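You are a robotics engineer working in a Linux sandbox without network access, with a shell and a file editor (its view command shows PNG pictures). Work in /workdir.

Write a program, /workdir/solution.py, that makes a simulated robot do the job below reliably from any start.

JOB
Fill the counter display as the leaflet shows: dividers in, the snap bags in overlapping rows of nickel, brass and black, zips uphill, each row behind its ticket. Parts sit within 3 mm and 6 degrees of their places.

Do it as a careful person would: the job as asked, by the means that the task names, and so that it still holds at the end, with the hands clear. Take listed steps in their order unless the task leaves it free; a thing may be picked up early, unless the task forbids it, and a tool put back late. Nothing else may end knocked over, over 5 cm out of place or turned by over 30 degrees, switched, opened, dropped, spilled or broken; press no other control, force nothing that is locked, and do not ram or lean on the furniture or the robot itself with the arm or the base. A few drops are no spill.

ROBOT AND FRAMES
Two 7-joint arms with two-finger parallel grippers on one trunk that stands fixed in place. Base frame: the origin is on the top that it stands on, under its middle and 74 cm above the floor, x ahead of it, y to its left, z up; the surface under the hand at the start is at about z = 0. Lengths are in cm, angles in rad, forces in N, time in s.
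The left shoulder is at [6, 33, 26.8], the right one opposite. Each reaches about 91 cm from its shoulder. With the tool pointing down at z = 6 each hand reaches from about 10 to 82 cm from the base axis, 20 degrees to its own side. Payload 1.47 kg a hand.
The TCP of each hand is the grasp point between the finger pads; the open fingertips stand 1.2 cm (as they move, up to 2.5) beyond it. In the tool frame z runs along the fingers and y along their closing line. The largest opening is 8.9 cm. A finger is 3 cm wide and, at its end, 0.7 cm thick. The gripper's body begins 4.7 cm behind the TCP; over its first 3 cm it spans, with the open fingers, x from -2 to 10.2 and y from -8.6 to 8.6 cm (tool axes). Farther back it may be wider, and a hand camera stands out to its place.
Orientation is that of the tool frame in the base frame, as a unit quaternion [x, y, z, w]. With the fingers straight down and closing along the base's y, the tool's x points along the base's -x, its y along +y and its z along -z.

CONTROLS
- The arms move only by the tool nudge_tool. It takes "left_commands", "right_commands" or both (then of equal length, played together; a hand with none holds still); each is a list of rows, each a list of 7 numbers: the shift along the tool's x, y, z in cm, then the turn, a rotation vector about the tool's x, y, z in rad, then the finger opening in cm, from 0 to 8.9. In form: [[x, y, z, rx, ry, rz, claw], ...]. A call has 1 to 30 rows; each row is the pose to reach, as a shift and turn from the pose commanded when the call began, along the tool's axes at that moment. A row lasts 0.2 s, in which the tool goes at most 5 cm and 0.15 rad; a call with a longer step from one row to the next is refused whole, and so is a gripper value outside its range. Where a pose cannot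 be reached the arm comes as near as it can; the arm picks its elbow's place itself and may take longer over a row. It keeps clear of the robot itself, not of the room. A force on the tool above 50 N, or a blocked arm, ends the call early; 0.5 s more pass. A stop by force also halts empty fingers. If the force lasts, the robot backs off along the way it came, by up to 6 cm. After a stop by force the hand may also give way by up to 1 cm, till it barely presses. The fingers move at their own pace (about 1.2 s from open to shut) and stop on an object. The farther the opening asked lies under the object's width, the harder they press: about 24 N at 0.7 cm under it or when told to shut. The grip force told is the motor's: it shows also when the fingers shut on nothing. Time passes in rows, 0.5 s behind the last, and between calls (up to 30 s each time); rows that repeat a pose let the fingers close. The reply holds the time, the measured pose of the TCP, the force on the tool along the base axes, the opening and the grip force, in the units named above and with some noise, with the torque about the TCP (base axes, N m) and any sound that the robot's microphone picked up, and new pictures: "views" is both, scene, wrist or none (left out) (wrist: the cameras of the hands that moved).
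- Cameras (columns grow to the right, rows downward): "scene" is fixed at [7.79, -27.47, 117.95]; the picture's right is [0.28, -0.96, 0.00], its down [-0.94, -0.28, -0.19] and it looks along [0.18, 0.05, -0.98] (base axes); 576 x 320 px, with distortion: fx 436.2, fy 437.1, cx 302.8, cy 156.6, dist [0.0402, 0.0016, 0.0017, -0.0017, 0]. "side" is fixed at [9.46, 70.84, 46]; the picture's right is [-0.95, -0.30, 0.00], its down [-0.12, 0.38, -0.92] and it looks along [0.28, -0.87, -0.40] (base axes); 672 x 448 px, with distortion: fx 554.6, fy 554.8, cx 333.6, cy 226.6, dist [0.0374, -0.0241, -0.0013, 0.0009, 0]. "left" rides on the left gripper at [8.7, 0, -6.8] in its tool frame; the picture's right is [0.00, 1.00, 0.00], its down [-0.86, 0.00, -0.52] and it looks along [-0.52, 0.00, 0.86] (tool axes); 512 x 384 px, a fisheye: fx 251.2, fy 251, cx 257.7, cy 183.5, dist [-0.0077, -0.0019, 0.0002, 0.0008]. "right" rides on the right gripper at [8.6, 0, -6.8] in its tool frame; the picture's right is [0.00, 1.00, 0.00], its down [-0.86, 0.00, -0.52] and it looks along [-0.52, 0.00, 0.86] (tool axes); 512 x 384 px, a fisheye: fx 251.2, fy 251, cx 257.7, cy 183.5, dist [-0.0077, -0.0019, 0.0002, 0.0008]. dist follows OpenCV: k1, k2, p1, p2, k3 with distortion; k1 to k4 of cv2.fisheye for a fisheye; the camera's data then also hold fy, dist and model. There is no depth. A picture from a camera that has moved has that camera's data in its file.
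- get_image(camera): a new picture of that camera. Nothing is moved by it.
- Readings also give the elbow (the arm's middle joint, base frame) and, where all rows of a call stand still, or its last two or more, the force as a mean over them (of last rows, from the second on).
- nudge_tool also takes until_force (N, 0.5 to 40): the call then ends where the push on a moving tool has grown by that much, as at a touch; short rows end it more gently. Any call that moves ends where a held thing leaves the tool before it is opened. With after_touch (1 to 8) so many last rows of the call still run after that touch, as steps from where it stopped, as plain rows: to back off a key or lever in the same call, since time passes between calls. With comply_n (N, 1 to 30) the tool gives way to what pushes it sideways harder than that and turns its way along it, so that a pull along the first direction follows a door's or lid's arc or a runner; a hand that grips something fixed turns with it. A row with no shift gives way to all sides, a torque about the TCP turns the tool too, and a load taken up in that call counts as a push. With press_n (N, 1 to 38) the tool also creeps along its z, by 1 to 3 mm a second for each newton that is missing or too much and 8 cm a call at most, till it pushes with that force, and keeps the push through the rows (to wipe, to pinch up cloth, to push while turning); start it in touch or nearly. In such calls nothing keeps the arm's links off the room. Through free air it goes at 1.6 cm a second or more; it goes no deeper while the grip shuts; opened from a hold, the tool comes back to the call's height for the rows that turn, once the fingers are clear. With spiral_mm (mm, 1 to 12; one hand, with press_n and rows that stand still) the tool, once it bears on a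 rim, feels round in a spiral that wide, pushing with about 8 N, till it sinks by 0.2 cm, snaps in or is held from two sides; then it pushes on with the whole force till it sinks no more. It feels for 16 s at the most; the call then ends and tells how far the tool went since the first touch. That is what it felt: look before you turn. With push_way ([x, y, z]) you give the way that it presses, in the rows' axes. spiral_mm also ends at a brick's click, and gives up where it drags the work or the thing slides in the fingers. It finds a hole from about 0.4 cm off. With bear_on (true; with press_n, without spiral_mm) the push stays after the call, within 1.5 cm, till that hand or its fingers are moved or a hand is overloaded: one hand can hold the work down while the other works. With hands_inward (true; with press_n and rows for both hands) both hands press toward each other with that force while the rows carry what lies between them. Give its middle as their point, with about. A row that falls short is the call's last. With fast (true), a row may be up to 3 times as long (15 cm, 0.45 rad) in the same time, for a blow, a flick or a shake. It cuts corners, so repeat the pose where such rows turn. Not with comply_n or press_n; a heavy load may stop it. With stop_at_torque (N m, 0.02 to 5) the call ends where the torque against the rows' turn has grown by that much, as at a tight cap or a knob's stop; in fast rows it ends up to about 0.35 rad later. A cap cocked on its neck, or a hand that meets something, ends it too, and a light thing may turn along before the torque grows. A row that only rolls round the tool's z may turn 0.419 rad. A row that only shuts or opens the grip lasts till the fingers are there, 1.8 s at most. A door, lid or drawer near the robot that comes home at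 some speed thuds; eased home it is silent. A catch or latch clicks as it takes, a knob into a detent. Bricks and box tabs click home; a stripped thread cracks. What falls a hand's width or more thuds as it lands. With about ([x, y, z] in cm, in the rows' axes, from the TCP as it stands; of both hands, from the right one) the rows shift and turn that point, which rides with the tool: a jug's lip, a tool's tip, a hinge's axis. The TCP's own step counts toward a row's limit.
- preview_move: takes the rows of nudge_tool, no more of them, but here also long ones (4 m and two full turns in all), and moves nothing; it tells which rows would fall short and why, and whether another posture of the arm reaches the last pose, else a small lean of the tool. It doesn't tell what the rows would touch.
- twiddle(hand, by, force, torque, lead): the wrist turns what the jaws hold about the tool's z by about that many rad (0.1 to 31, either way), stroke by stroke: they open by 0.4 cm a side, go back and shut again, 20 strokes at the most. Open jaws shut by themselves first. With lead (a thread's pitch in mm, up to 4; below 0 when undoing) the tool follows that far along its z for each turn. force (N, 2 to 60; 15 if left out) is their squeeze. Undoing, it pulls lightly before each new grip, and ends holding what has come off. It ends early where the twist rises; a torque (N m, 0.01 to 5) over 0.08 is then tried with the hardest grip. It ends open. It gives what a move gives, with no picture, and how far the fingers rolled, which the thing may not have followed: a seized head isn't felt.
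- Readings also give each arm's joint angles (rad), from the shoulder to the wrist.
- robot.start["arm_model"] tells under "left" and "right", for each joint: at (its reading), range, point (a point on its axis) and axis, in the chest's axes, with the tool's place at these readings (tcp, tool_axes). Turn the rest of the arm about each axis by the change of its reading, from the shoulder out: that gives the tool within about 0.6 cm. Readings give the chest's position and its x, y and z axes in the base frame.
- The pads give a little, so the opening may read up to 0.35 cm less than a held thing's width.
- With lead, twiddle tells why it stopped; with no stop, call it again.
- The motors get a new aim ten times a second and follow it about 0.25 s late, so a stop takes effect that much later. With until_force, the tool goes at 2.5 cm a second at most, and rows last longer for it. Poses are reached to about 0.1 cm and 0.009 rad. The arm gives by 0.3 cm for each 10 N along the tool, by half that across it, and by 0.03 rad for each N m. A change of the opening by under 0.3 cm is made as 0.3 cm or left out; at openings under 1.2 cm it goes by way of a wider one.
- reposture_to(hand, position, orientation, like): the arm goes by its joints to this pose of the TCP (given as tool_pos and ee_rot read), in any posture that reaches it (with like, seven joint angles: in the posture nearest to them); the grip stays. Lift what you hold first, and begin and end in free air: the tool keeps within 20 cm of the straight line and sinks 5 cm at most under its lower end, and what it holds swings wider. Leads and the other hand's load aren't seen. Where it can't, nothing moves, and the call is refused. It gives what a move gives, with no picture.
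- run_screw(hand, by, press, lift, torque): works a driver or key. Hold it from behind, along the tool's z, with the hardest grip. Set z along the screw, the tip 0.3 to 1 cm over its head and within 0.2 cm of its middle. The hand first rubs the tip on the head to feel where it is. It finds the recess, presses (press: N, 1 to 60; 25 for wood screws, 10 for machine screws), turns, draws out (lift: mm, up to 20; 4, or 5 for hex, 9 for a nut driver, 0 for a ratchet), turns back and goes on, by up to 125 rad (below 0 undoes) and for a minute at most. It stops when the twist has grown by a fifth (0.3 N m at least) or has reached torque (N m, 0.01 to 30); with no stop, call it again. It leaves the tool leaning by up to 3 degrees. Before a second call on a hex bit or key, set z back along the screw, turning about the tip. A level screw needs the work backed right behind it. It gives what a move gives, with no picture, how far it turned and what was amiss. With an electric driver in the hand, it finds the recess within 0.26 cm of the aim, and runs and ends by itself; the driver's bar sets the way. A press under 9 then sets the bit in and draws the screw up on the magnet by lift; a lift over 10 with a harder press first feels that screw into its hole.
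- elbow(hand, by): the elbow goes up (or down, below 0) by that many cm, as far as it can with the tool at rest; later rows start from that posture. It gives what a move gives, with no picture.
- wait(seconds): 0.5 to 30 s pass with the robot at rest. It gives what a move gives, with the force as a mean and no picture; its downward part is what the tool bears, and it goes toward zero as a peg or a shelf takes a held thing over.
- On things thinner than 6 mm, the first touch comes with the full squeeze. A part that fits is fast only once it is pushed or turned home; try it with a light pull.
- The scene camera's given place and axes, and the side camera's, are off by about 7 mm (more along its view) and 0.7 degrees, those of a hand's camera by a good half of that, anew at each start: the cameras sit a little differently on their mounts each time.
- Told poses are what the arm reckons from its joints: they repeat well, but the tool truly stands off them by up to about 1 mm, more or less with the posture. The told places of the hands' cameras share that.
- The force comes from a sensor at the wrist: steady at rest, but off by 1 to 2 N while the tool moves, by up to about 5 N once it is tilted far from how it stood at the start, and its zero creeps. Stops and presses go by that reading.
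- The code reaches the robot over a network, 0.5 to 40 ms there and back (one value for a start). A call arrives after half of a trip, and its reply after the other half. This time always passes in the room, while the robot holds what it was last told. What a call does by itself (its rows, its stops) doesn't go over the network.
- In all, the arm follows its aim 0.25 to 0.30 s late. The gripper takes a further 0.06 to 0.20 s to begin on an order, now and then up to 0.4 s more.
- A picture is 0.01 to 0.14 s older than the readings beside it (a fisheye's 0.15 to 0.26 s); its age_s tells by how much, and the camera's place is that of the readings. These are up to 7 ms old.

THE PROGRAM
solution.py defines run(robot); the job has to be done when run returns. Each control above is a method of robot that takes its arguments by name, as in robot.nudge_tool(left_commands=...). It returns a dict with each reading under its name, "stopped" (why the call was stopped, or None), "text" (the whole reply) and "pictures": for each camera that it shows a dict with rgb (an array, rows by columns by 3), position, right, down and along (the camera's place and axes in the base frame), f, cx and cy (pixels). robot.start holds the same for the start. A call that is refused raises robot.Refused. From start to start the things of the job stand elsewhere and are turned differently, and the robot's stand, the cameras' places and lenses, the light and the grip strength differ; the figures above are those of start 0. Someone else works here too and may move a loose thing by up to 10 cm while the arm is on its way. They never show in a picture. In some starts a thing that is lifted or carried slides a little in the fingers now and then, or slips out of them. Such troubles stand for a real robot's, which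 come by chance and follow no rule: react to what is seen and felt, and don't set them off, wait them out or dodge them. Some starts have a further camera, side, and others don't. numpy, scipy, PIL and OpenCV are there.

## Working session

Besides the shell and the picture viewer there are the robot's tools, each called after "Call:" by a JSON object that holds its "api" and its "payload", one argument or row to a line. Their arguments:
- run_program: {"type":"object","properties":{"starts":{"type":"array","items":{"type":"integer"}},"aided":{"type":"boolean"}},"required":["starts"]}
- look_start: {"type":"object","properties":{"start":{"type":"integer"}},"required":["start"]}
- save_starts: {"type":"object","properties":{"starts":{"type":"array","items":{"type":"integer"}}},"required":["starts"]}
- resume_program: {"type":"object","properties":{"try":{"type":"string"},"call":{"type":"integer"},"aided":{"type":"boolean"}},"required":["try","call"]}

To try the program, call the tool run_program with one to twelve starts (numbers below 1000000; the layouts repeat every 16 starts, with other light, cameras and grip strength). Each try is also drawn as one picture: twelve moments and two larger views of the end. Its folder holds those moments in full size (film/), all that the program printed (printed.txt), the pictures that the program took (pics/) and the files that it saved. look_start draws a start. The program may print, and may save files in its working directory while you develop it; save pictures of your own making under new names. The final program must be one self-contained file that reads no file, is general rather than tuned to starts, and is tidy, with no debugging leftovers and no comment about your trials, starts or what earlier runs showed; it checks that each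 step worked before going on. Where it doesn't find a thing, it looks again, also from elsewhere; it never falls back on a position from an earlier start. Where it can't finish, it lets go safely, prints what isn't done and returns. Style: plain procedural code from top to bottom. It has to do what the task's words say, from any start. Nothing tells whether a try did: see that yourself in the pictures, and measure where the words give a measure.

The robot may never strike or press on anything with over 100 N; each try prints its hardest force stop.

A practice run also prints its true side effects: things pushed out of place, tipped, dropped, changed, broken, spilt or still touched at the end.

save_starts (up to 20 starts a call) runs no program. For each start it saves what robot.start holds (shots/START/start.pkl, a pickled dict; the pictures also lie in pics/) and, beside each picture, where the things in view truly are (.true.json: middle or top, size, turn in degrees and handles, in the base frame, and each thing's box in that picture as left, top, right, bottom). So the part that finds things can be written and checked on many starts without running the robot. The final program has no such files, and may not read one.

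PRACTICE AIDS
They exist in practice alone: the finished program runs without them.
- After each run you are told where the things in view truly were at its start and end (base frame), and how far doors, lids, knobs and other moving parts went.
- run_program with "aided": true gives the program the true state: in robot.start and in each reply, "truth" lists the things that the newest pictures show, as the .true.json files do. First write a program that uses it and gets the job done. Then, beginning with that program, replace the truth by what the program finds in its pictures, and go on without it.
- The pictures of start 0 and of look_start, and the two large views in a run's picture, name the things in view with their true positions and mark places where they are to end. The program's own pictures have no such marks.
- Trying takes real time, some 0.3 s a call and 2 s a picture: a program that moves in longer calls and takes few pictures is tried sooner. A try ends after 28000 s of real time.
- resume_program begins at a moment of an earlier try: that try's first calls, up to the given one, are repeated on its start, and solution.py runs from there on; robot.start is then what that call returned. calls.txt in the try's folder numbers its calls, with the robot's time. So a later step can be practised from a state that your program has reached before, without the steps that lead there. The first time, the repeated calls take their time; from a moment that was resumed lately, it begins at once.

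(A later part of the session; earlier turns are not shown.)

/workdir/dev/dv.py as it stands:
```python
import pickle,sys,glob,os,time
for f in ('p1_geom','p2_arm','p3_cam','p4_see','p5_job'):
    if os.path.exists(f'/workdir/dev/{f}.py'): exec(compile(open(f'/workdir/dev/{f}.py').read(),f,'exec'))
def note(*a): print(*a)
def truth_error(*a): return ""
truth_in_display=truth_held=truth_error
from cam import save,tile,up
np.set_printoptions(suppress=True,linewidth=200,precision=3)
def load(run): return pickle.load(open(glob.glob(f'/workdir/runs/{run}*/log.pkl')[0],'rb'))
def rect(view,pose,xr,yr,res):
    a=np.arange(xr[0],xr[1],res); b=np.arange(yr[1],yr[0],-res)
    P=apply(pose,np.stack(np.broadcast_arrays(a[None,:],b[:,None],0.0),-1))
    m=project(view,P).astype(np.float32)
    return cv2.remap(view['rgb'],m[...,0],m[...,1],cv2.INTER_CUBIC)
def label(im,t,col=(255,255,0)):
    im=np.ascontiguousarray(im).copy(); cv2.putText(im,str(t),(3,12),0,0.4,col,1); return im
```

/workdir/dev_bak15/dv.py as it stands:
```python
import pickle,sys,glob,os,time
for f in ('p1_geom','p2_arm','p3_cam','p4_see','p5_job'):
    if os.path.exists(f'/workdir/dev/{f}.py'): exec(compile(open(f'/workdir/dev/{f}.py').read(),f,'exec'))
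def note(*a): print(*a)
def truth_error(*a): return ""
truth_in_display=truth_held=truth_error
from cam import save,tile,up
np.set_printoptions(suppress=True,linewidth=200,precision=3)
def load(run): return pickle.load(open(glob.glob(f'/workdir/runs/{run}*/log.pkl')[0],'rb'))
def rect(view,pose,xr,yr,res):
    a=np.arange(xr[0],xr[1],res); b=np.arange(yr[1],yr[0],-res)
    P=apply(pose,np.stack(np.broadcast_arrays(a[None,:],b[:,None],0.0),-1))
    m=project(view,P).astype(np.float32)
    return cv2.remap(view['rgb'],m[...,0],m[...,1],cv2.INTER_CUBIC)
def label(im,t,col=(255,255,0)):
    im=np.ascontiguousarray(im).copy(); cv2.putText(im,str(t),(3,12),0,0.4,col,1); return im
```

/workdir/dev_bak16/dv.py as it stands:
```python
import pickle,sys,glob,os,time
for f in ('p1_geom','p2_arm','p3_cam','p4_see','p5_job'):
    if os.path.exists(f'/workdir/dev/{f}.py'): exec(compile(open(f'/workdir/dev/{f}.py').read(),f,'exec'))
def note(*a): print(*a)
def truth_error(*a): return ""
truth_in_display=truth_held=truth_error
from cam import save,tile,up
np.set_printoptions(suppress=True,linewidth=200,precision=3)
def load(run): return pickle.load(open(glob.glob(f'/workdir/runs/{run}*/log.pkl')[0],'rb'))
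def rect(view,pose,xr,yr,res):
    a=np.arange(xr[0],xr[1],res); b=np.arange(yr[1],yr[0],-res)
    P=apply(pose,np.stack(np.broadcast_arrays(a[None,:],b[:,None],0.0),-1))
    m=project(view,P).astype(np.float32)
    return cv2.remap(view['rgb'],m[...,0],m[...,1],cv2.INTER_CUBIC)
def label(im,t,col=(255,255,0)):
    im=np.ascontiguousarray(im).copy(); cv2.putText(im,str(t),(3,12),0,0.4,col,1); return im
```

```bash
cd /workdir; cat dev/rp.py; cat /tmp/r232.py
```

```text
from dv import *
import json
from PIL import Image
def pic(run,n,st,gap=0.2):
    f=glob.glob(f'/workdir/runs/{run}/pics/{n:03d}_*.png')[0]; hand=f.split('_')[-1][:-4]
    p=json.load(open(f[:-3]+'json')); p['rgb']=np.array(Image.open(f).convert('RGB'))
    v=make_view(p); v.update(hand=hand,gap=gap,tool=chain(v['told'],invert(st['lens'][hand])))
    return remount(v,st['mount'][hand])
def draw(view,pose,st,s=3,box=None):
    im=cv2.resize(view['rgb'],None,fx=s,fy=s,interpolation=cv2.INTER_CUBIC)
    m,px,nrm,c=measure(view,pose,DISPLAY_EDGES,2,[*st['stand'],*(placed(pose,x) for x in DISPLAY_SOLIDS+solids_of(st['done']))])
    q=project(view,apply(pose,m))
    for a,b,n,k in zip(q,px,nrm,c):
        t=n[::-1]*[-1,1]; col=(255,0,0) if k<=0.025 else (0,255,0) if abs((a-b)@n)<1 else (255,255,0)
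        cv2.line(im,tuple(((a-2*t+.5)*s).astype(int)),tuple(((a+2*t+.5)*s).astype(int)),col,1)
    return im if box is None else im[box[1]*s:box[3]*s,box[0]*s:box[2]*s]
def rebuild(run,start,hand='right'):
    """st of a final-build run: lens from the saved start, mount from the calibration pictures"""
    import dv; old=dv.note; dv.note=lambda *a:0
    R=type('R',(),{})(); R.start=pickle.load(open(f'/workdir/shots/{start}/start.pkl','rb')); st=begin(R)
    ns=sorted(int(f.split('/')[-1].split('_')[0]) for f in glob.glob(f'/workdir/runs/{run}/pics/*_{hand}.png'))
    ns=[n for n in ns if n>0]
    v=pic(run,ns[0],st,8.9); pose=spot_display(st,v,np.array([32,-20.,0])); st['display']=level(pose)
    S=[]
    for n in ns[3:7]:
        v=pic(run,n,st,8.9); S.append((v,spot_display(st,v,st['display'][0])))
    calibrate(st,hand,[s for s in S if s[1]]); dv.note=old
    return st,ns
def all_done():
    D=[(divider(),flat_pose(x,0.9,np.pi/2,0.2)) for x in (-SLOT_X,SLOT_X)]
    D+=[(bag(f,t),bag_spot(f,t)) for t in (2,1,0) for f in FINISHES]
    return D+[(ticket(f),flat_pose(LANE_X[f],POCKET_Y,0,0.2)) for f in ('brass','black','nickel')]
import sys; sys.path.insert(0,'/workdir/dev')
from rp import *
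import dv
run='058_start232'
st,ns=rebuild(run,232); print(st['display'][0],np.degrees(yaw_of(st['display'][1])),st['mount']['right'])
st['done']=all_done()[:13]; part=ticket('nickel'); D=st['display']; ims=[]
for n in (611,614,648,651):
    v=pic(run,n,st,0.2)
    hold=min((invert(g) for _,g in part['grips']),key=lambda h:abs(chain(v['tool'],h)[1][2,0]))
    B=solids_of([(part,hold)],v['tool'])
    print(n,apply(invert(D),v['tool'][0]))
    for y,r in ((0,(3,2)),(0,(7,4,2)),(-.5,(7,4,2)),(.5,(7,4,2)),(-1,(7,4,2)),(1,(7,4,2))):
        p,s,c=fit([v],shifted(D,y*D[1][:,1]),DISPLAY_EDGES,r,FLAT,[*st['stand'],*B],DISPLAY_SOLIDS+solids_of(st['done']))
        print('   ',y,r,chain(invert(D),p)[0].round(2),round(s,2),c)
    if n<620: ims.append(draw(v,D,st,3,(230,80,512,340)))
Image.fromarray(np.hstack(ims)).save('/workdir/v/a.png')
```

```bash
cd /workdir; for s in 236 240 239 232; do echo == $s; cat runs/058_start$s/printed.txt | tail -5; wc -l runs/058_start$s/calls.txt; ls runs/058_start$s/pics | wc -l; done; head -5 runs/058_start240/calls.txt; grep -n "def fit_display" -B2 -A60 dev/p4_see.py dev/p5_job.py | head -130
```

```text
== 236
677 runs/058_start236/calls.txt
204
== 240
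945 runs/058_start240/calls.txt
374
== 239
575 runs/058_start239/calls.txt
190
== 232
Not finished: no nickel ticket can be found and brought to its place
Not in place: nickel ticket
1375 runs/058_start232/calls.txt
532
1 1.2 s nudge_tool
2 2.4 s nudge_tool
3 2.4 s get_image
4 6.4 s reposture_to
5 9.8 s reposture_to
dev/p4_see.py-254-
dev/p4_see.py-255-
dev/p4_see.py:256:def fit_display(st, view, guess, reaches, slack=FLAT, blockers=()):
dev/p4_see.py-257-    """The display's pose and how well it agrees with the picture."""
dev/p4_see.py-258-    pose, share, count = fit([view], guess, DISPLAY_EDGES, reaches, slack, [*st['stand'], *blockers],
dev/p4_see.py-259-                             DISPLAY_SOLIDS + solids_of(st['done']))
dev/p4_see.py-260-    return pose, share if count >= 12 else 0.0
dev/p4_see.py-261-
dev/p4_see.py-262-
dev/p4_see.py-263-def spot_display(st, view, centre, blockers=()):
dev/p4_see.py-264-    """The display's pose in a picture, or None. Once it has parts in it, it is taken to face as before."""
dev/p4_see.py-265-    found = search([view], DISPLAY_PATTERN, flat_pose(*centre[:2], 0), 16, 0.3, degrees(0, 178, 2), (), 3, 1.5)
dev/p4_see.py-266-    reach = np.clip(250 / np.linalg.norm(view['camera'][0] - centre), 6, 12)
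dev/p4_see.py-267-    rounds = [[turned(rough, k * np.pi / 2) for k in range(4)] for score, rough in found if score > 0.3]
dev/p4_see.py-268-    for roughs in rounds + [[st['display']]] * bool(st['display']):
dev/p4_see.py-269-        fits = [fit_display(st, view, rough, (reach, reach, 4, 2), FREE, blockers) for rough in roughs
dev/p4_see.py-270-                if not st['done'] or rough[1][:, 1] @ st['display'][1][:, 1] > 0.5]
dev/p4_see.py-271-        pose, share = max(fits, key=lambda f: f[1])
dev/p4_see.py-272-        if share > 0.7:
dev/p4_see.py-273-            return pose
dev/p4_see.py-274-    return None
dev/p4_see.py-275-
dev/p4_see.py-276-
dev/p4_see.py-277-def level(pose):
dev/p4_see.py-278-    return flat_pose(*pose[0][:2], yaw_of(pose[1]))
dev/p4_see.py-279-
dev/p4_see.py-280-
dev/p4_see.py-281-def calibrate(st, hand, sightings):
dev/p4_see.py-282-    """Work out a hand camera's mounting error from the display's poses in several pictures."""
dev/p4_see.py-283-    seen = [(view['told'], chain(invert(view['camera']), pose)) for view, pose in sightings]
dev/p4_see.py-284-
dev/p4_see.py-285-    def misses(values):
dev/p4_see.py-286-        mount, display = (values[:3], rotmat(values[3:6])), invert(flat_pose(*values[6:]))
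dev/p4_see.py-287-        gaps = [chain(display, chain(chain(told, mount), local)) for told, local in seen]
dev/p4_see.py-288-        return np.concatenate([values[:3] / 0.3, values[3:6] / 0.006, values[9:] / 0.05]
dev/p4_see.py-289-                              + [np.r_[shift / 0.06, rotvec(rot) / 0.003] for shift, rot in gaps])
dev/p4_see.py-290-
dev/p4_see.py-291-    last = sightings[-1][1]
dev/p4_see.py-292-    values = least_squares(misses, np.r_[np.zeros(6), last[0][:2], yaw_of(last[1]), 0], loss='soft_l1', f_scale=3).x
dev/p4_see.py-293-    st['mount'][hand], st['display'] = values[:6], flat_pose(*values[6:9])
dev/p4_see.py-294-
dev/p4_see.py-295-
dev/p4_see.py-296-# ---------------------------------------------------------------- the parts
dev/p4_see.py-297-
dev/p4_see.py-298-COLOUR = {'nickel': GREY, 'brass': YELLOW, 'black': GREY}
dev/p4_see.py-299-PILE_INSIDE = np.r_[outline(1.9, 2.5, 1.0, 0.8), outline(0.9, 1.3, 1.0, 1.2)]
dev/p4_see.py-300-PILE_AROUND = outline(2.9, 3.5, 1.0, 0.8)
dev/p4_see.py-301-PILE_RIM = {colour: pattern(*[(outline(2.3 + d, 2.93 + d, 0.9, 0.3), colour, -0.5 * np.sign(d))
dev/p4_see.py-302-                              for d in (-0.3, -0.12, 0.12, 0.3)]) for colour in (GREY, YELLOW)}
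dev/p4_see.py-303-FLAP_INSIDE = np.r_[corners(np.linspace(-2, 2, 11), (4.8,), (0.9,)), corners((-2.2, 2.2), np.r_[3.5:4.8:5j], (0.9,))]
dev/p4_see.py-304-FLAP_AROUND = np.r_[corners(np.linspace(-2, 2, 11), (5.6,), (0.9,)), corners((-2.95, 2.95), np.r_[3.5:4.8:5j], (0.9,))]
dev/p4_see.py-305-DIVIDER_TOP = np.r_[corners(np.r_[-9.6:-2.6:8j, 2.6:9.6:8j], (0,), (3.2,)), corners(np.r_[-1.2:1.2:4j], (0,), (5.0,))]
dev/p4_see.py-306-DIVIDER_ENDS = np.vstack([edge([10 * end, -0.08, 3.2], [10 * end, 0.08, 3.2], -end * X, GLARE, 1) for end in (-1, 1)])
dev/p4_see.py-307-TICKET_RIM = (-3, -1.83), (3, -1.83), (3, 1.83), (-3, 1.83)
dev/p4_see.py-308-TICKET_WORD = corners(np.linspace(-2.3, 2.3, 30), np.linspace(0.65, 1.2, 4), (0,))
dev/p4_see.py-309-TICKET_MARGINS = corners((-2.5, -2.3, 2.3, 2.5), (-0.3, -0.1, 0.1), (0,))
dev/p4_see.py-310-TICKET_FACE = corners(np.linspace(-2.6, 2.6, 7), (0,), (2.4, 3.1, 3.8))
dev/p4_see.py-311-TICKET_AROUND = np.r_[corners(np.linspace(-2.6, 2.6, 5), (-1.2, 1.2), (3.1,)),
dev/p4_see.py-312-                      corners((-3.7, 3.7), (0,), (2.4, 3.1, 3.8))]
dev/p4_see.py-313-
dev/p4_see.py-314-
dev/p4_see.py-315-def top_edges(stretches, band):
dev/p4_see.py-316-    """The top of an upright plate as a stripe seen from above, from its stretches as (from, to, height)."""
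```

```bash
cd /workdir; sed -n 412,600p dev/p5_job.py
```

```text
def insert(st, part, hand, hold, target):
    """Lower a plate into its slot, a little to one side after another if it catches."""
    for shift in part['tries']:
        at = hover(st, part, hand, hold, chain(target, ([*shift, 0], np.eye(3))), [part['way in'][0][1]])
        *way, seat = [shifted(at, st['display'][1] @ [0, back, height]) for back, height in part['way in']]
        sag = max(0, at[0][2] - chain(chain(st['display'], target), invert(hold))[0][2])
        if all(lower(st, hand, goal, 3.5) < 0.4 for goal in way[1:]) and push_in(st, part, hand, seat, sag):
            held, load = st['aim'][hand], st['load']
            if press_home(st, part, hand, target) < 0.35:
                return
            set_gap(st, hand, part['release'])
            slide(st, hand, shifted(held, (st['aim'][hand][0][2] - held[0][2]) * Z), 1.0)
            lower(st, hand, held, 4)
            set_gap(st, hand, part['shut'])
            st['load'] = load
        note('  insert failed', shift)  #dbg
        rise(st, hand, way[0][0][2], 0.5)
    raise Setback(f"the {part['name']} won't go into its slot")


def deliver(st, part, hand, hold, target):
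    if part['kind'] == 'bag':
        at = hover(st, part, hand, hold, target)
        if not slide(st, hand, shifted(at, 4 * Z), 1.5) or lower(st, hand, at, 4) > 1.5:
            raise Setback(f"something is in the way of the {part['name']}")
        let_go(st, hand, part['release'])
    else:
        insert(st, part, hand, hold, target)
        rise(st, hand, st['aim'][hand][0][2] + HOVER - 2)


def set_down(st, hand, pose):
    """Put the load down with the tool at the pose or, if the hand can't get there, right below it."""
    load = st['load']
    rise(st, hand, pose[0][2] + HOVER)
    if not travel(st, hand, shifted(pose, HOVER * Z), reach_for(st, hand, pose, load['release'], 0)):
        pose = shifted(st['aim'][hand], (pose[0][2] - st['aim'][hand][0][2]) * Z)
    lower(st, hand, pose, 4)
    let_go(st, hand, load['release'])
    return level(pose)


def put_back(st):
    """Put the load, if there is one, back where it came from."""
    try:
        if st['load']:
            st['dropped'] = set_down(st, st['working'], st['load']['from'])
    except Setback:
        pass


def relay(st, part, source, targets):
    """Carry a bag to a bare place from which it can be taken to a target. Returns its new pose, or None."""
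    places = [pose for kind, pose in st['emptied']
              if kind['kind'] == 'bag' and apart(pose[0], source[0]) > 9 and not in_display(st, pose[0])]
    for place in sorted(places, key=lambda p: apart(p[0], source[0])):
        ends = [(0, chain(invert(st['display']), pose)) for pose in (place, turned(place, np.pi))
                if choose(st, part, pose, targets)]
        plan = choose(st, part, source, ends, HANDS)
        view = plan and look_any(st, place[0], 22)
        if view and bare(view, place) > 0.93:
            hold, place = pick(st, part, source, plan), chain(st['display'], plan[3])
            note('  relay to', place[0])  #dbg
            set_down(st, plan[0], chain(place, invert(hold)))
            return place
    return None


def drag(st, source, height, goals):
    """Draw a lying part, with the fingertips on it, to the first goal within reach. Returns its likely pose, or None.

    Where there is no room over its middle, the hand comes in aslant and presses nearer to its end."""
    presses = [grip_on(heading, pitch, (0, 0, height), 2.42) for pitch in (0, 0.12, 0.3, -0.3, 0.5, 0.7)
               for heading in np.r_[0:16:2, 1:16:2] * np.pi / 8]
    hands = sorted(HANDS, key=lambda h: (apart(source[0], st['arms'][h]['base']) < 15, h != st['main']))
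    for (ahead, slant), hand, goal, press in product(((0, 0), (0.7, 5), (1.7, 5)), hands, goals, presses):
        way = (goal[0] - source[0]) / max(apart(goal[0], source[0]), 1.7)
        at, end = shifted(chain(source, press), ahead * way), shifted(chain(goal, press), ahead * way)
        way_in = [shifted(at, share * (HOVER * Z + slant * way)) for share in (1, 0.6, 0)]
        options = not refused(st, hand, at) and postures(st, hand, [*way_in, end], 0.0)
        if options:
            take_over(st, hand)
            set_gap(st, hand, 0.0)
            approach(st, hand, at, options, slant * way)
            lower(st, hand, shifted(at, -Z - slant / HOVER * way), 3)
            note('  drag', hand, goal[0] - source[0], st['aim'][hand][0] - at[0], st['now'][hand + '_contact_force'])  #dbg
            end = chain(goal, chain(invert(source), st['aim'][hand]))
            slide(st, hand, end, 0.3, press_n=6, push_way=downward(st, hand))
            note('  dragged', pose_now(st, hand)[0] - at[0], st['now'][hand + '_contact_force'])  #dbg
            st['aim'][hand] = pose_now(st, hand)
            lost = apart(st['aim'][hand][0], end[0]) > 1.5 or st['aim'][hand][0][2] < at[0][2] - 1.3
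            if lost:
                st['refused'].append((hand, at))
            let_go(st, hand, 0.0)
            return level(source if lost else goal)
    return None


def bag_goals(st, part, source, targets):
    """Places near a bag where there is room to grasp it, the best first."""
    goals = [shifted(source, length * way) for length in (4, 6.5) for way in RING]
    goals.sort(key=lambda goal: -bare(st['view'], goal)
               - 0.05 * min(clearance(goal[0] + np.outer((1, 8), Z), tall_solids(st)), 9))
    return [goal for goal in goals[:12] if choose(st, part, goal, targets)][:5] or goals[:2]


# ---------------------------------------------------------------- things that have fallen

def find_bag(st, part, place):
    """The pose of the middle of a bag's pile that lies near a place, on the table or on top of something, or None."""
    top = look_any(st, place, 30)
    if not top:
        return None
    if apart(place, st['display'][0]) < 18:
        track_display(st, top)
    seated = [apply(st['display'], spot[0]) + 1.2 * Z for kind, spot in st['done']
              if kind['kind'] == 'bag' and COLOUR[kind['finish']] == COLOUR[part['finish']]]
    found = search([top], part['pattern'], flat_pose(*place[:2], 0, 1), 16, 0.2, part['yaws'], tall_solids(st), 12)
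    found = [(score - apart(pose[0], place) / 50 - 0.5 * any(apart(pose[0], spot) < 3.2 for spot in seated), pose)
             for score, pose in found if score > 0.4]
    note('  stray?', ['%.2f (%.0f,%.0f)' % (s, *p[0][:2]) for s, p in found])  #dbg
    for _, rough in sorted(found, key=lambda f: -f[0])[:4]:
        views = [look_any(st, rough[0] + Z, 21, yaw_of(rough[1]) + side * np.pi / 2 + np.array([0, -0.4, 0.4]), -0.1)
                 for side in (-1, 1)]
        st['around'] = [top] + [view for view in views if view]
        poses = search_space(st['around'], part['fallen']['pattern'], rough[0], 1.2, st['dice'], tall_solids(st))
        for pose in poses[:1]:
            note('  stray level', pose[0], np.degrees(yaw_of(pose[1])).round(), pose[1][:, 2], truth_list(part))  #dbg
            askew = abs(wrap(yaw_of(pose[1]) - yaw_of(st['display'][1]), np.pi)) > 0.35
            another = not in_display(st, pose[0]) and pose[0][2] < 1.7 and wrong_finish(part, st['around'], level(pose))
            if not another and all(np.linalg.norm((pose[0] - spot) * [1, 1, 2 * askew]) > 2.4 for spot in seated):
                return pose
    return None


def all_round(st, place):
    """Slanting pictures of a place from four sides."""
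    views = []
    for hand in (st['main'], other(st['main'])):
        if len(views) < 3:
            sides = [look(st, hand, place + 2 * Z, 25, side * np.pi / 2 + np.array([0, -0.4, 0.4]), 0.0)
                     for side in range(4)]
            views += [view for view in sides if view]
    return views


def seated_plates(st):
    return solids_of([(part, spot) for part, spot in st['done'] if part['kind'] != 'bag'], st['display'])


def find_plate(st, part, place):
    """The pose of a plate that has fallen near a place, whichever way it lies or stands, or None."""
    seated, template = seated_plates(st), part['fallen']['pattern']
    for _ in range(2):
        views = st['around'] = all_round(st, place * [1, 1, 0])
        roughs = views and search_space(views, template, place, 7, st['dice'], tall_solids(st) + seated)
        fits = [fit_plate(part, views, rough) for rough in roughs[:8]]
        fits = [(sure - apart(pose[0], place) / 60, pose) for sure, pose in fits
                if sure > 0.55 and clearance(pose[0], seated) > 0]
        if not fits:
            return None
        pose = max(fits, key=lambda f: f[0])[1]
        note('  fallen', pose[0], 'up', pose[1][:, 1], 'normal', pose[1][:, 2], truth_list(part))  #dbg
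        if apart(pose[0], place) < 8:
            break
        place = pose[0]
    return shifted(level(pose), 0.12 * Z) if pose[0][2] < 0.33 and pose[1][2, 2] > 0.98 else pose


def clutter(st, points):
    """From 0 to 1, how much there is on the table at the points, by the two pictures that show it barest."""
    return 1 - np.sort(np.nan_to_num([values_at(view, BARE, points) for view in st['around']]), 0)[-2:].mean(0)


def finger_places(part, at):
    """Where the open fingers come down beside a fallen part."""
    span = part['fallen']['span']
    aside = span / 2 + np.array([0.6, 1.0, 1.4])
    points = apply(at, corners(np.linspace(-1.4, 1.4, 5), np.r_[-aside, aside], (fingertip(span) - 0.6,)))
    return points - (points[:, 2:] - points[:, 2].min()) * Z


def cramped(st, place):
    """A cost for a place so near an arm's column or the camera post that a leaning hand has little room there."""
    near_columns = sum(max(0, 26 - apart(place, st['arms'][h]['base'])) for h in HANDS)
    return (near_columns + max(0, 22 - np.hypot(*place[:2]))) / 12


def plate_goals(st, part, pose):
```

```bash
cd /workdir; sed -n 600,900p dev/p5_job.py
```

```text
def plate_goals(st, part, pose):
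    """Poses near a lying plate's with bare table on the way and beside its edges, the best first."""
    points, _, weights = part['fallen']['pattern']
    body = apply(pose, points[weights > 0]) * [1, 1, 0]
    own = [solid((body + np.r_[0.2 * RING - Z, 0.2 * RING + Z][:, None]).reshape(-1, 3))]
    grips = [chain(pose, grip) for _, grip in part['fallen']['pinches']]
    fingers = np.array([finger_places(part, at) for at in grips]) * [1, 1, 0]
    reachable = pose[1][2, 2] < 0.95 or any(reach_for(st, st['main'], at, 7.4, 5.6) for at in grips)

    def cost(shift):
        swept, beside = (np.where(distances(p[..., None, :], own)[0] < 0.5, 0.25, clutter(st, p))
                         for p in (body + np.linspace(shift / 5, shift, 5)[:, None], fingers + shift))
        downhill = np.clip(2 * pose[1][:, 2] @ shift / np.linalg.norm(shift), -0.5, 0.3)
        return (2 * swept.mean() + beside.mean(1).min() + np.linalg.norm(shift) / 40 - downhill
                + cramped(st, pose[0] + shift))

    shifts = sorted((length * way for length in (2, 3.5, 5, 7, 10) for way in RING), key=cost)
    note('  goals', ['%s %.2f' % (s[:2], cost(s)) for s in shifts[:3]])  #dbg
    return [flat_pose(*(pose[0] + shift)[:2], 0 if reachable else 0.8, pose[0][2]) for shift in shifts[:4]]


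def in_display(st, place):
    return (np.abs(apply(invert(st['display']), place)[:2]) < (12.6, 11.4)).all()


def pinches(st, part, pose):
    """Ways to pinch a fallen part with nothing else between the fingers, as (hand, grip, tool's pose, postures)."""
    span = part['fallen']['span']
    swept = corners(np.linspace(-1.5, 1.5, 7), np.linspace(-span / 2 - 1.5, span / 2 + 1.5, 40), (fingertip(span),))
    walls = [placed(st['display'], wall) for wall in DISPLAY_SOLIDS[1:5]] + seated_plates(st)
    ways = []
    for penalty, grip in part['fallen']['pinches']:
        at = chain(pose, grip)
        crowded = 0 if part['kind'] == 'bag' or in_display(st, at[0]) else clutter(st, finger_places(part, at)).mean()
        while clearance(apply(at, swept), walls) < 0.05:
            at, penalty = shifted(at, 0.1 * Z), penalty + 0.6
        for hand in HANDS if crowded < 0.25 + 0.02 * part['failures'] else ():
            options = reach_for(st, hand, at, span + 1.4, 5.6)
            if options:
                cost = penalty + 8 * crowded + options[0][0] + 2 * (hand != st['main'])
                ways.append((cost + part['failures'] * st['dice'].random() / 2, hand, grip, at, options))
    return [way[1:] for way in sorted(ways, key=lambda w: w[0])]


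def pinch(st, part, pose, hand, at, options):
    """Take hold of a fallen part by two opposite edges and lift it. Returns the tool's pose in the part's frame."""
    span = part['fallen']['span']
    take_over(st, hand)
    set_gap(st, hand, span + 1.2)
    approach(st, hand, at, options)
    short = lower(st, hand, at, 4)
    if short > 1.6 or set_gap(st, hand, span - part['fallen']['squeeze']) < span - part['fallen']['give']:
        note('  pinch missed %.2f' % short, gap_now(st, hand), st['now'][hand + '_contact_force'])  #dbg
        let_go(st, hand, span + 1.2)
        part['missed'] = True
        raise Setback(f"the fingers missed the {part['name']}")
    note('  pinched %.2f' % short, gap_now(st, hand), st['now'][hand + '_grip_force'], st['now'][hand + '_contact_force'])  #dbg
    grip = chain(invert(pose), st['aim'][hand])
    points = apply(invert(grip), part['fallen']['pattern'][0])
    take_up(st, {**part, 'release': span + 1.0}, hand, points, st['aim'][hand])
    lift(st, hand)
    return grip


def backed(pose):
    return chain(pose, (-9 * Z, np.eye(3)))


def plan_meeting(st, part, giver, grip, targets):
    """Where the hands can meet with a plate between them, as (the giver's pose, the other hand's plan, its pose)."""
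    best, least, tilt = None, np.inf, turn(X, np.pi / 4 - grip[1][1, 2] / 3)
    for x, y, yaw in product((32, 40, 25), (0, -10, 10), (0, -0.5, 0.5)):
        plate = np.array([x, y, 16.0]), turn(Z, yaw + np.pi * (giver == 'left')) @ tilt
        offer, upright = chain(plate, grip), chain(plate, part['fallen']['upright'])
        gives = postures(st, giver, [backed(offer), offer], part['fallen']['span'] + 1.4)
        plan = gives and gives[0][0] < least and choose(st, part, upright, targets, [other(giver)])
        takes = plan and postures(st, plan[0], [backed(chain(upright, plan[1])), chain(upright, plan[1])], 4.0)
        if takes and gives[0][0] + takes[0][0] < least:
            best, least = (offer, plan, chain(upright, plan[1])), gives[0][0] + takes[0][0]
        if least < 1:
            break
    return best


def work_beside(st, hand):
    """Let one hand work while the other stays where it is, as an obstacle."""
    tool, pivots, _ = forward(st['arms'][other(hand)], joints_now(st, other(hand)))
    points = apply(tool, hand_points(gap_now(st, other(hand))))
    st['working'], st['partner'] = hand, [solid(np.r_[points, pivots[3:] + 5 * Z, pivots[3:] - 5 * Z])]


def hand_over(st, part, giver, offer, plan, take):
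    """Pass a plate that is pinched by its edges to the other hand, which takes it by its faces."""
    taker, load = plan[0], st['load']
    if not travel(st, giver, offer, postures(st, giver, [offer, backed(offer)], gap_now(st, giver))):
        raise Setback(f"the {giver} hand can't get there")
    st['load'], st['dropped'] = None, flat_pose(*offer[0][:2], 0)
    set_gap(st, taker, 4.0)
    options = postures(st, taker, [backed(take), take], 4.0)
    work_beside(st, taker)
    near = travel(st, taker, backed(take), options)
    taken = near and slide(st, taker, take, 0.8) and grasp(st, part, taker)
    note('  hand-over', near, taken, gap_now(st, taker), st['now'][taker + '_contact_force'], truth_snap(st, taker, part))  #dbg
    keeper, leaver = (taker, giver) if taken else (giver, taker)
    set_gap(st, leaver, load['release'] if taken else 4.0)
    if near:
        slide(st, leaver, backed(st['aim'][leaver]), 1.5)
    work_beside(st, leaver)
    park(st, leaver)
    st['working'], st['partner'] = keeper, []
    if not taken:
        st['load'] = load
        raise Setback(f"the {taker} hand can't take the {part['name']} over")
    homes = [pose for kind, pose in st['emptied'] if kind['name'] == part['name']] or [chain(st['display'], plan[3])]
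    take_up(st, part, taker, apply(invert(plan[1]), part['points']), chain(homes[0], plan[1]))


def stand_up(st, part, pose, targets):
    """Bring a lying plate to one of the targets, by way of both hands, or else draw it to where there is more room.

    Returns that target, or None."""
    ready = pose[1][2, 2] > 0.8 and (in_display(st, pose[0]) or not part['missed'])
    for giver, grip, at, options in pinches(st, part, pose) if ready else ():
        meeting = other(giver) in st['hands'] and plan_meeting(st, part, giver, grip, targets)
        if meeting:
            offer, plan, take = meeting
            taker = plan[0]
            if taker not in st['calibrated']:
                calibrate_hand(st, taker)
            depth = (pinch(st, part, pose, giver, at, options)[0] - grip[0]) @ grip[1][:, 2]
            hand_over(st, part, giver, chain(offer, (depth * Z, np.eye(3))), plan, take)
            deliver(st, part, taker, invert(plan[1]), plan[3])
            return plan[3]
    goal = drag(st, flat_pose(*pose[0][:2], 0, pose[0][2]), 0.15, plate_goals(st, part, pose))
    st['dropped'], part['missed'] = goal or st['dropped'], False
    return None


def lift_off(st, part, pose):
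    """Lift a bag off whatever it has fallen on and lay it where a bag has been. Returns its new pose."""
    places = [turned(place, half) for kind, place in st['emptied'][::-1] for half in (0, np.pi)
              if kind['kind'] == 'bag' and not in_display(st, place[0]) and apart(place[0], pose[0]) > 8]
    part['missed'] = True
    for hand, _, at, options in pinches(st, part, pose):
        for place in places:
            back = chain(shifted(place, Z), chain(invert(pose), at))
            if reach_for(st, hand, back, 6.2, 5.6):
                pinch(st, part, pose, hand, at, options)
                set_down(st, hand, back)
                part['missed'] = False
                return place
    raise Setback(f"the fallen {part['name']} is out of reach")


def in_lane(st, part, seat):
    """A bag's pose near a seat in the display, from the pictures around it, as (score, pose)."""
    return search(st['around'], PILE_RIM[COLOUR[part['finish']]], seat, (1.6, 2.6), 0.1, degrees(-24, 24, 2))[0]


def take_back(st, part, pose, targets):
    """Get a fallen bag one step nearer to the open table. Returns its pose there, or None.

    The fingers fit beside a bag in a lane only when it lies straight in the middle, so it is first drawn there."""
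    seat, tier = min(((chain(st['display'], bag_spot(finish, tier)), tier) for finish in FINISHES for tier in range(3)),
                     key=lambda s: apart(apply(s[0], 0.5 * Y), pose[0]))
    skew = wrap(yaw_of(pose[1]) - yaw_of(seat[1]), np.pi)
    low = in_display(st, pose[0]) and apply(invert(seat), pose[0])[2] < 2.4
    if not (part['missed'] or low and abs(skew) < 0.35):
        return lift_off(st, part, flat_pose(*pose[0][:2], yaw_of(pose[1]), pose[0][2]))
    part['missed'] = False
    if not in_display(st, pose[0]):
        drag(st, shifted(level(pose), pose[0][2] * Z), 0.8, bag_goals(st, part, level(pose), targets))
        return None
    seen = in_lane(st, part, seat)[1]
    shift, rot = chain(invert(seat), seen)
    straight = chain(seat, (shift[1] * Y, np.eye(3)))
    note('  lane', shift, np.degrees(yaw_of(rot)), np.degrees(skew), low)  #dbg
    askew = 0.35 < abs(skew) < 1.3
    if low and abs(shift[0]) < 0.25 and abs(yaw_of(rot)) < 0.13 and not askew:
        narrow = {**part, **bag(part['finish'], tier), 'open': (5.4, 5.2), 'seen from above': 0 * X}
        return relay(st, narrow, straight, targets)
    middle, skew = (pose[0], np.clip(skew, -0.6, 0.6)) if askew else (apply(seen, 0.9 * Z), yaw_of(rot))
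    drag(st, flat_pose(*middle[:2], yaw_of(seat[1]) + skew, middle[2]), 1.2,
         [flat_pose(*apply(straight, 0.9 * Z)[:2], yaw_of(seat[1]), middle[2])])
    return None


# ---------------------------------------------------------------- the job

def spot_of(part, target):
    """Where a part comes to rest; a bag is let go a little uphill of that."""
    return chain(target, (-part['lead'] * Y, np.eye(3)))


def sits_right(seat, score, pose, leeway):
    """Whether a bag rests on its seat. With its zip downhill, the pile would lie farther up."""
    shift, rot = chain(invert(seat), pose)
    note('  misfit %.2f' % score, shift, np.degrees(yaw_of(rot)).round(), leeway)  #dbg
    return score > 0.25 and abs(shift[0]) < leeway and abs(shift[1] - 0.35) < 0.8 and abs(yaw_of(rot)) < 0.36 * leeway


def bring(st, part, source, plan):
    """Carry a part to its target. Returns that target, or None if the part hasn't come to rest there."""
    hand, target = plan[0], plan[3]
    if hand not in st['calibrated']:
        calibrate_hand(st, hand)
    note(part['name'], 'at', source[0], 'plan', plan[0], plan[1][1][:, 2], plan[2][0][1])  #dbg
    deliver(st, part, hand, pick(st, part, source, plan), target)
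    if part['kind'] != 'bag': snap(st, hand)  #dbg
    if part['kind'] == 'bag':
        track_display(st, snap(st, hand), trust=0.5)
        seat = chain(st['display'], spot_of(part, target))
        if not sits_right(seat, *fit_pile(st['view'], part, seat, 1.2, 14), 0.65):
            st['dropped'] = level(seat)
            return None
    note('  TRUE', truth_in_display(part, spot_of(part, target)))  #dbg
    return target


def attempt_bag(st, part, targets):
    """Take a bag one step on from where it is thought to be. Returns the target that it is now on, or None."""
    fallen = st['dropped'] and find_bag(st, part, st['dropped'][0])
    on_table = not fallen or fallen[0][2] < 1.7 and not in_display(st, fallen[0])
    source = on_table and inspect(st, part, level(fallen or part['near']))
    if fallen and not source:
        seat = chain(st['display'], spot_of(part, targets[0][1]))
        on_seat = np.linalg.norm(fallen[0] - apply(seat, [0, 0.35, 0.9])) < 1.3
        if on_seat and sits_right(seat, *in_lane(st, part, seat), 0.25):
            return targets[0][1]
        st['dropped'] = level(fallen)
        place = take_back(st, part, fallen, targets)
        if place:
            part['near'], st['dropped'] = place, None
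        return None
    part['near'], st['dropped'] = source, None
    plan = source and choose(st, part, source, targets)
    if plan and part['failures'] % 4 != 3:
        return bring(st, part, source, plan)
    if source:
        part['near'] = ((not plan and relay(st, part, source, targets))
                        or drag(st, source, 1.7, bag_goals(st, part, source, targets)))
    return None


def attempt_plate(st, part, targets):
    """Take a plate one step on from where it is thought to be. Returns the target that it is now on, or None."""
    source = None if st['dropped'] else inspect(st, part, part['near'])
    if not source:
        fallen = find_plate(st, part, (st['dropped'] or part['near'])[0])
        if fallen and fallen[1][2, 1] < 0.66:
            st['dropped'] = level(fallen)
            return stand_up(st, part, fallen, targets)
        source = fallen and chain(fallen, part['fallen']['upright'])
        in_slot = source[0][2] < 0.6 and source[1][2, 2] > 0.98 if source else st['dropped']
        source = (in_slot and inspect(st, part, level(source or part['near']))) or source
    if source and part['kind'] == 'ticket':
        rearward = st['display'][1][:, 1] if in_display(st, source[0]) else source[0]
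        source = source if source[1][:, 1] @ rearward > 0 else turned(source, np.pi)
    plan = source and choose(st, part, source, targets)
    part['near'] = st['dropped'] = plan and level(source)
    return plan and bring(st, part, source, plan)


def bag_spot(finish, tier):
    rot = turn(X, SLOPE)
    return np.array([LANE_X[finish], RAMP_Y[tier], FLOOR_Z]) + rot @ [0, 3.5, 0.12], rot


def free_spots(st, part):
    """Where the part may go, as (cost, pose in the display's frame)."""
    if part['kind'] == 'bag':
        return [(0, bag_spot(part['finish'], part['tier']))]
    if part['kind'] == 'ticket':
        return [(4 * half, flat_pose(LANE_X[part['finish']], POCKET_Y, half * np.pi, 0.2)) for half in (0, 1)]
    free = [x for x in (-SLOT_X, SLOT_X) if all(abs(spot[0][0] - x) > 1 for _, spot in st['done'])]
    return [(0, flat_pose(x, 0.9, yaw, 0.2)) for x in free for yaw in (np.pi / 2, -np.pi / 2)]


def fill(st, part):
    """Fetch a part and put it in its place."""
    targets = [(cost, chain(spot, (part['lead'] * Y, np.eye(3)))) for cost, spot in free_spots(st, part)]
    attempt = attempt_bag if part['kind'] == 'bag' else attempt_plate
    part['failures'], part['missed'], st['dropped'] = 0, False, None
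    for guess in guesses(st, part, targets[0][1]):
        part['near'], limit = guess, min(part['failures'] + 10, MOST_FAILURES)
        while part['near'] and part['failures'] < limit:
            try:
                target = attempt(st, part, targets)
                if target:
                    st['done'].append((part, spot_of(part, target)))
                    return
            except Setback as reason:
                note('SETBACK', reason)  #dbg
                if 'slipped' in str(reason): after_slip(st, part)  #dbg
                put_back(st)
            part['failures'] += bool(part['near'])
        if part['failures'] == MOST_FAILURES:
            break
    raise Setback(f"no {part['name']} can be found and brought to its place")
```

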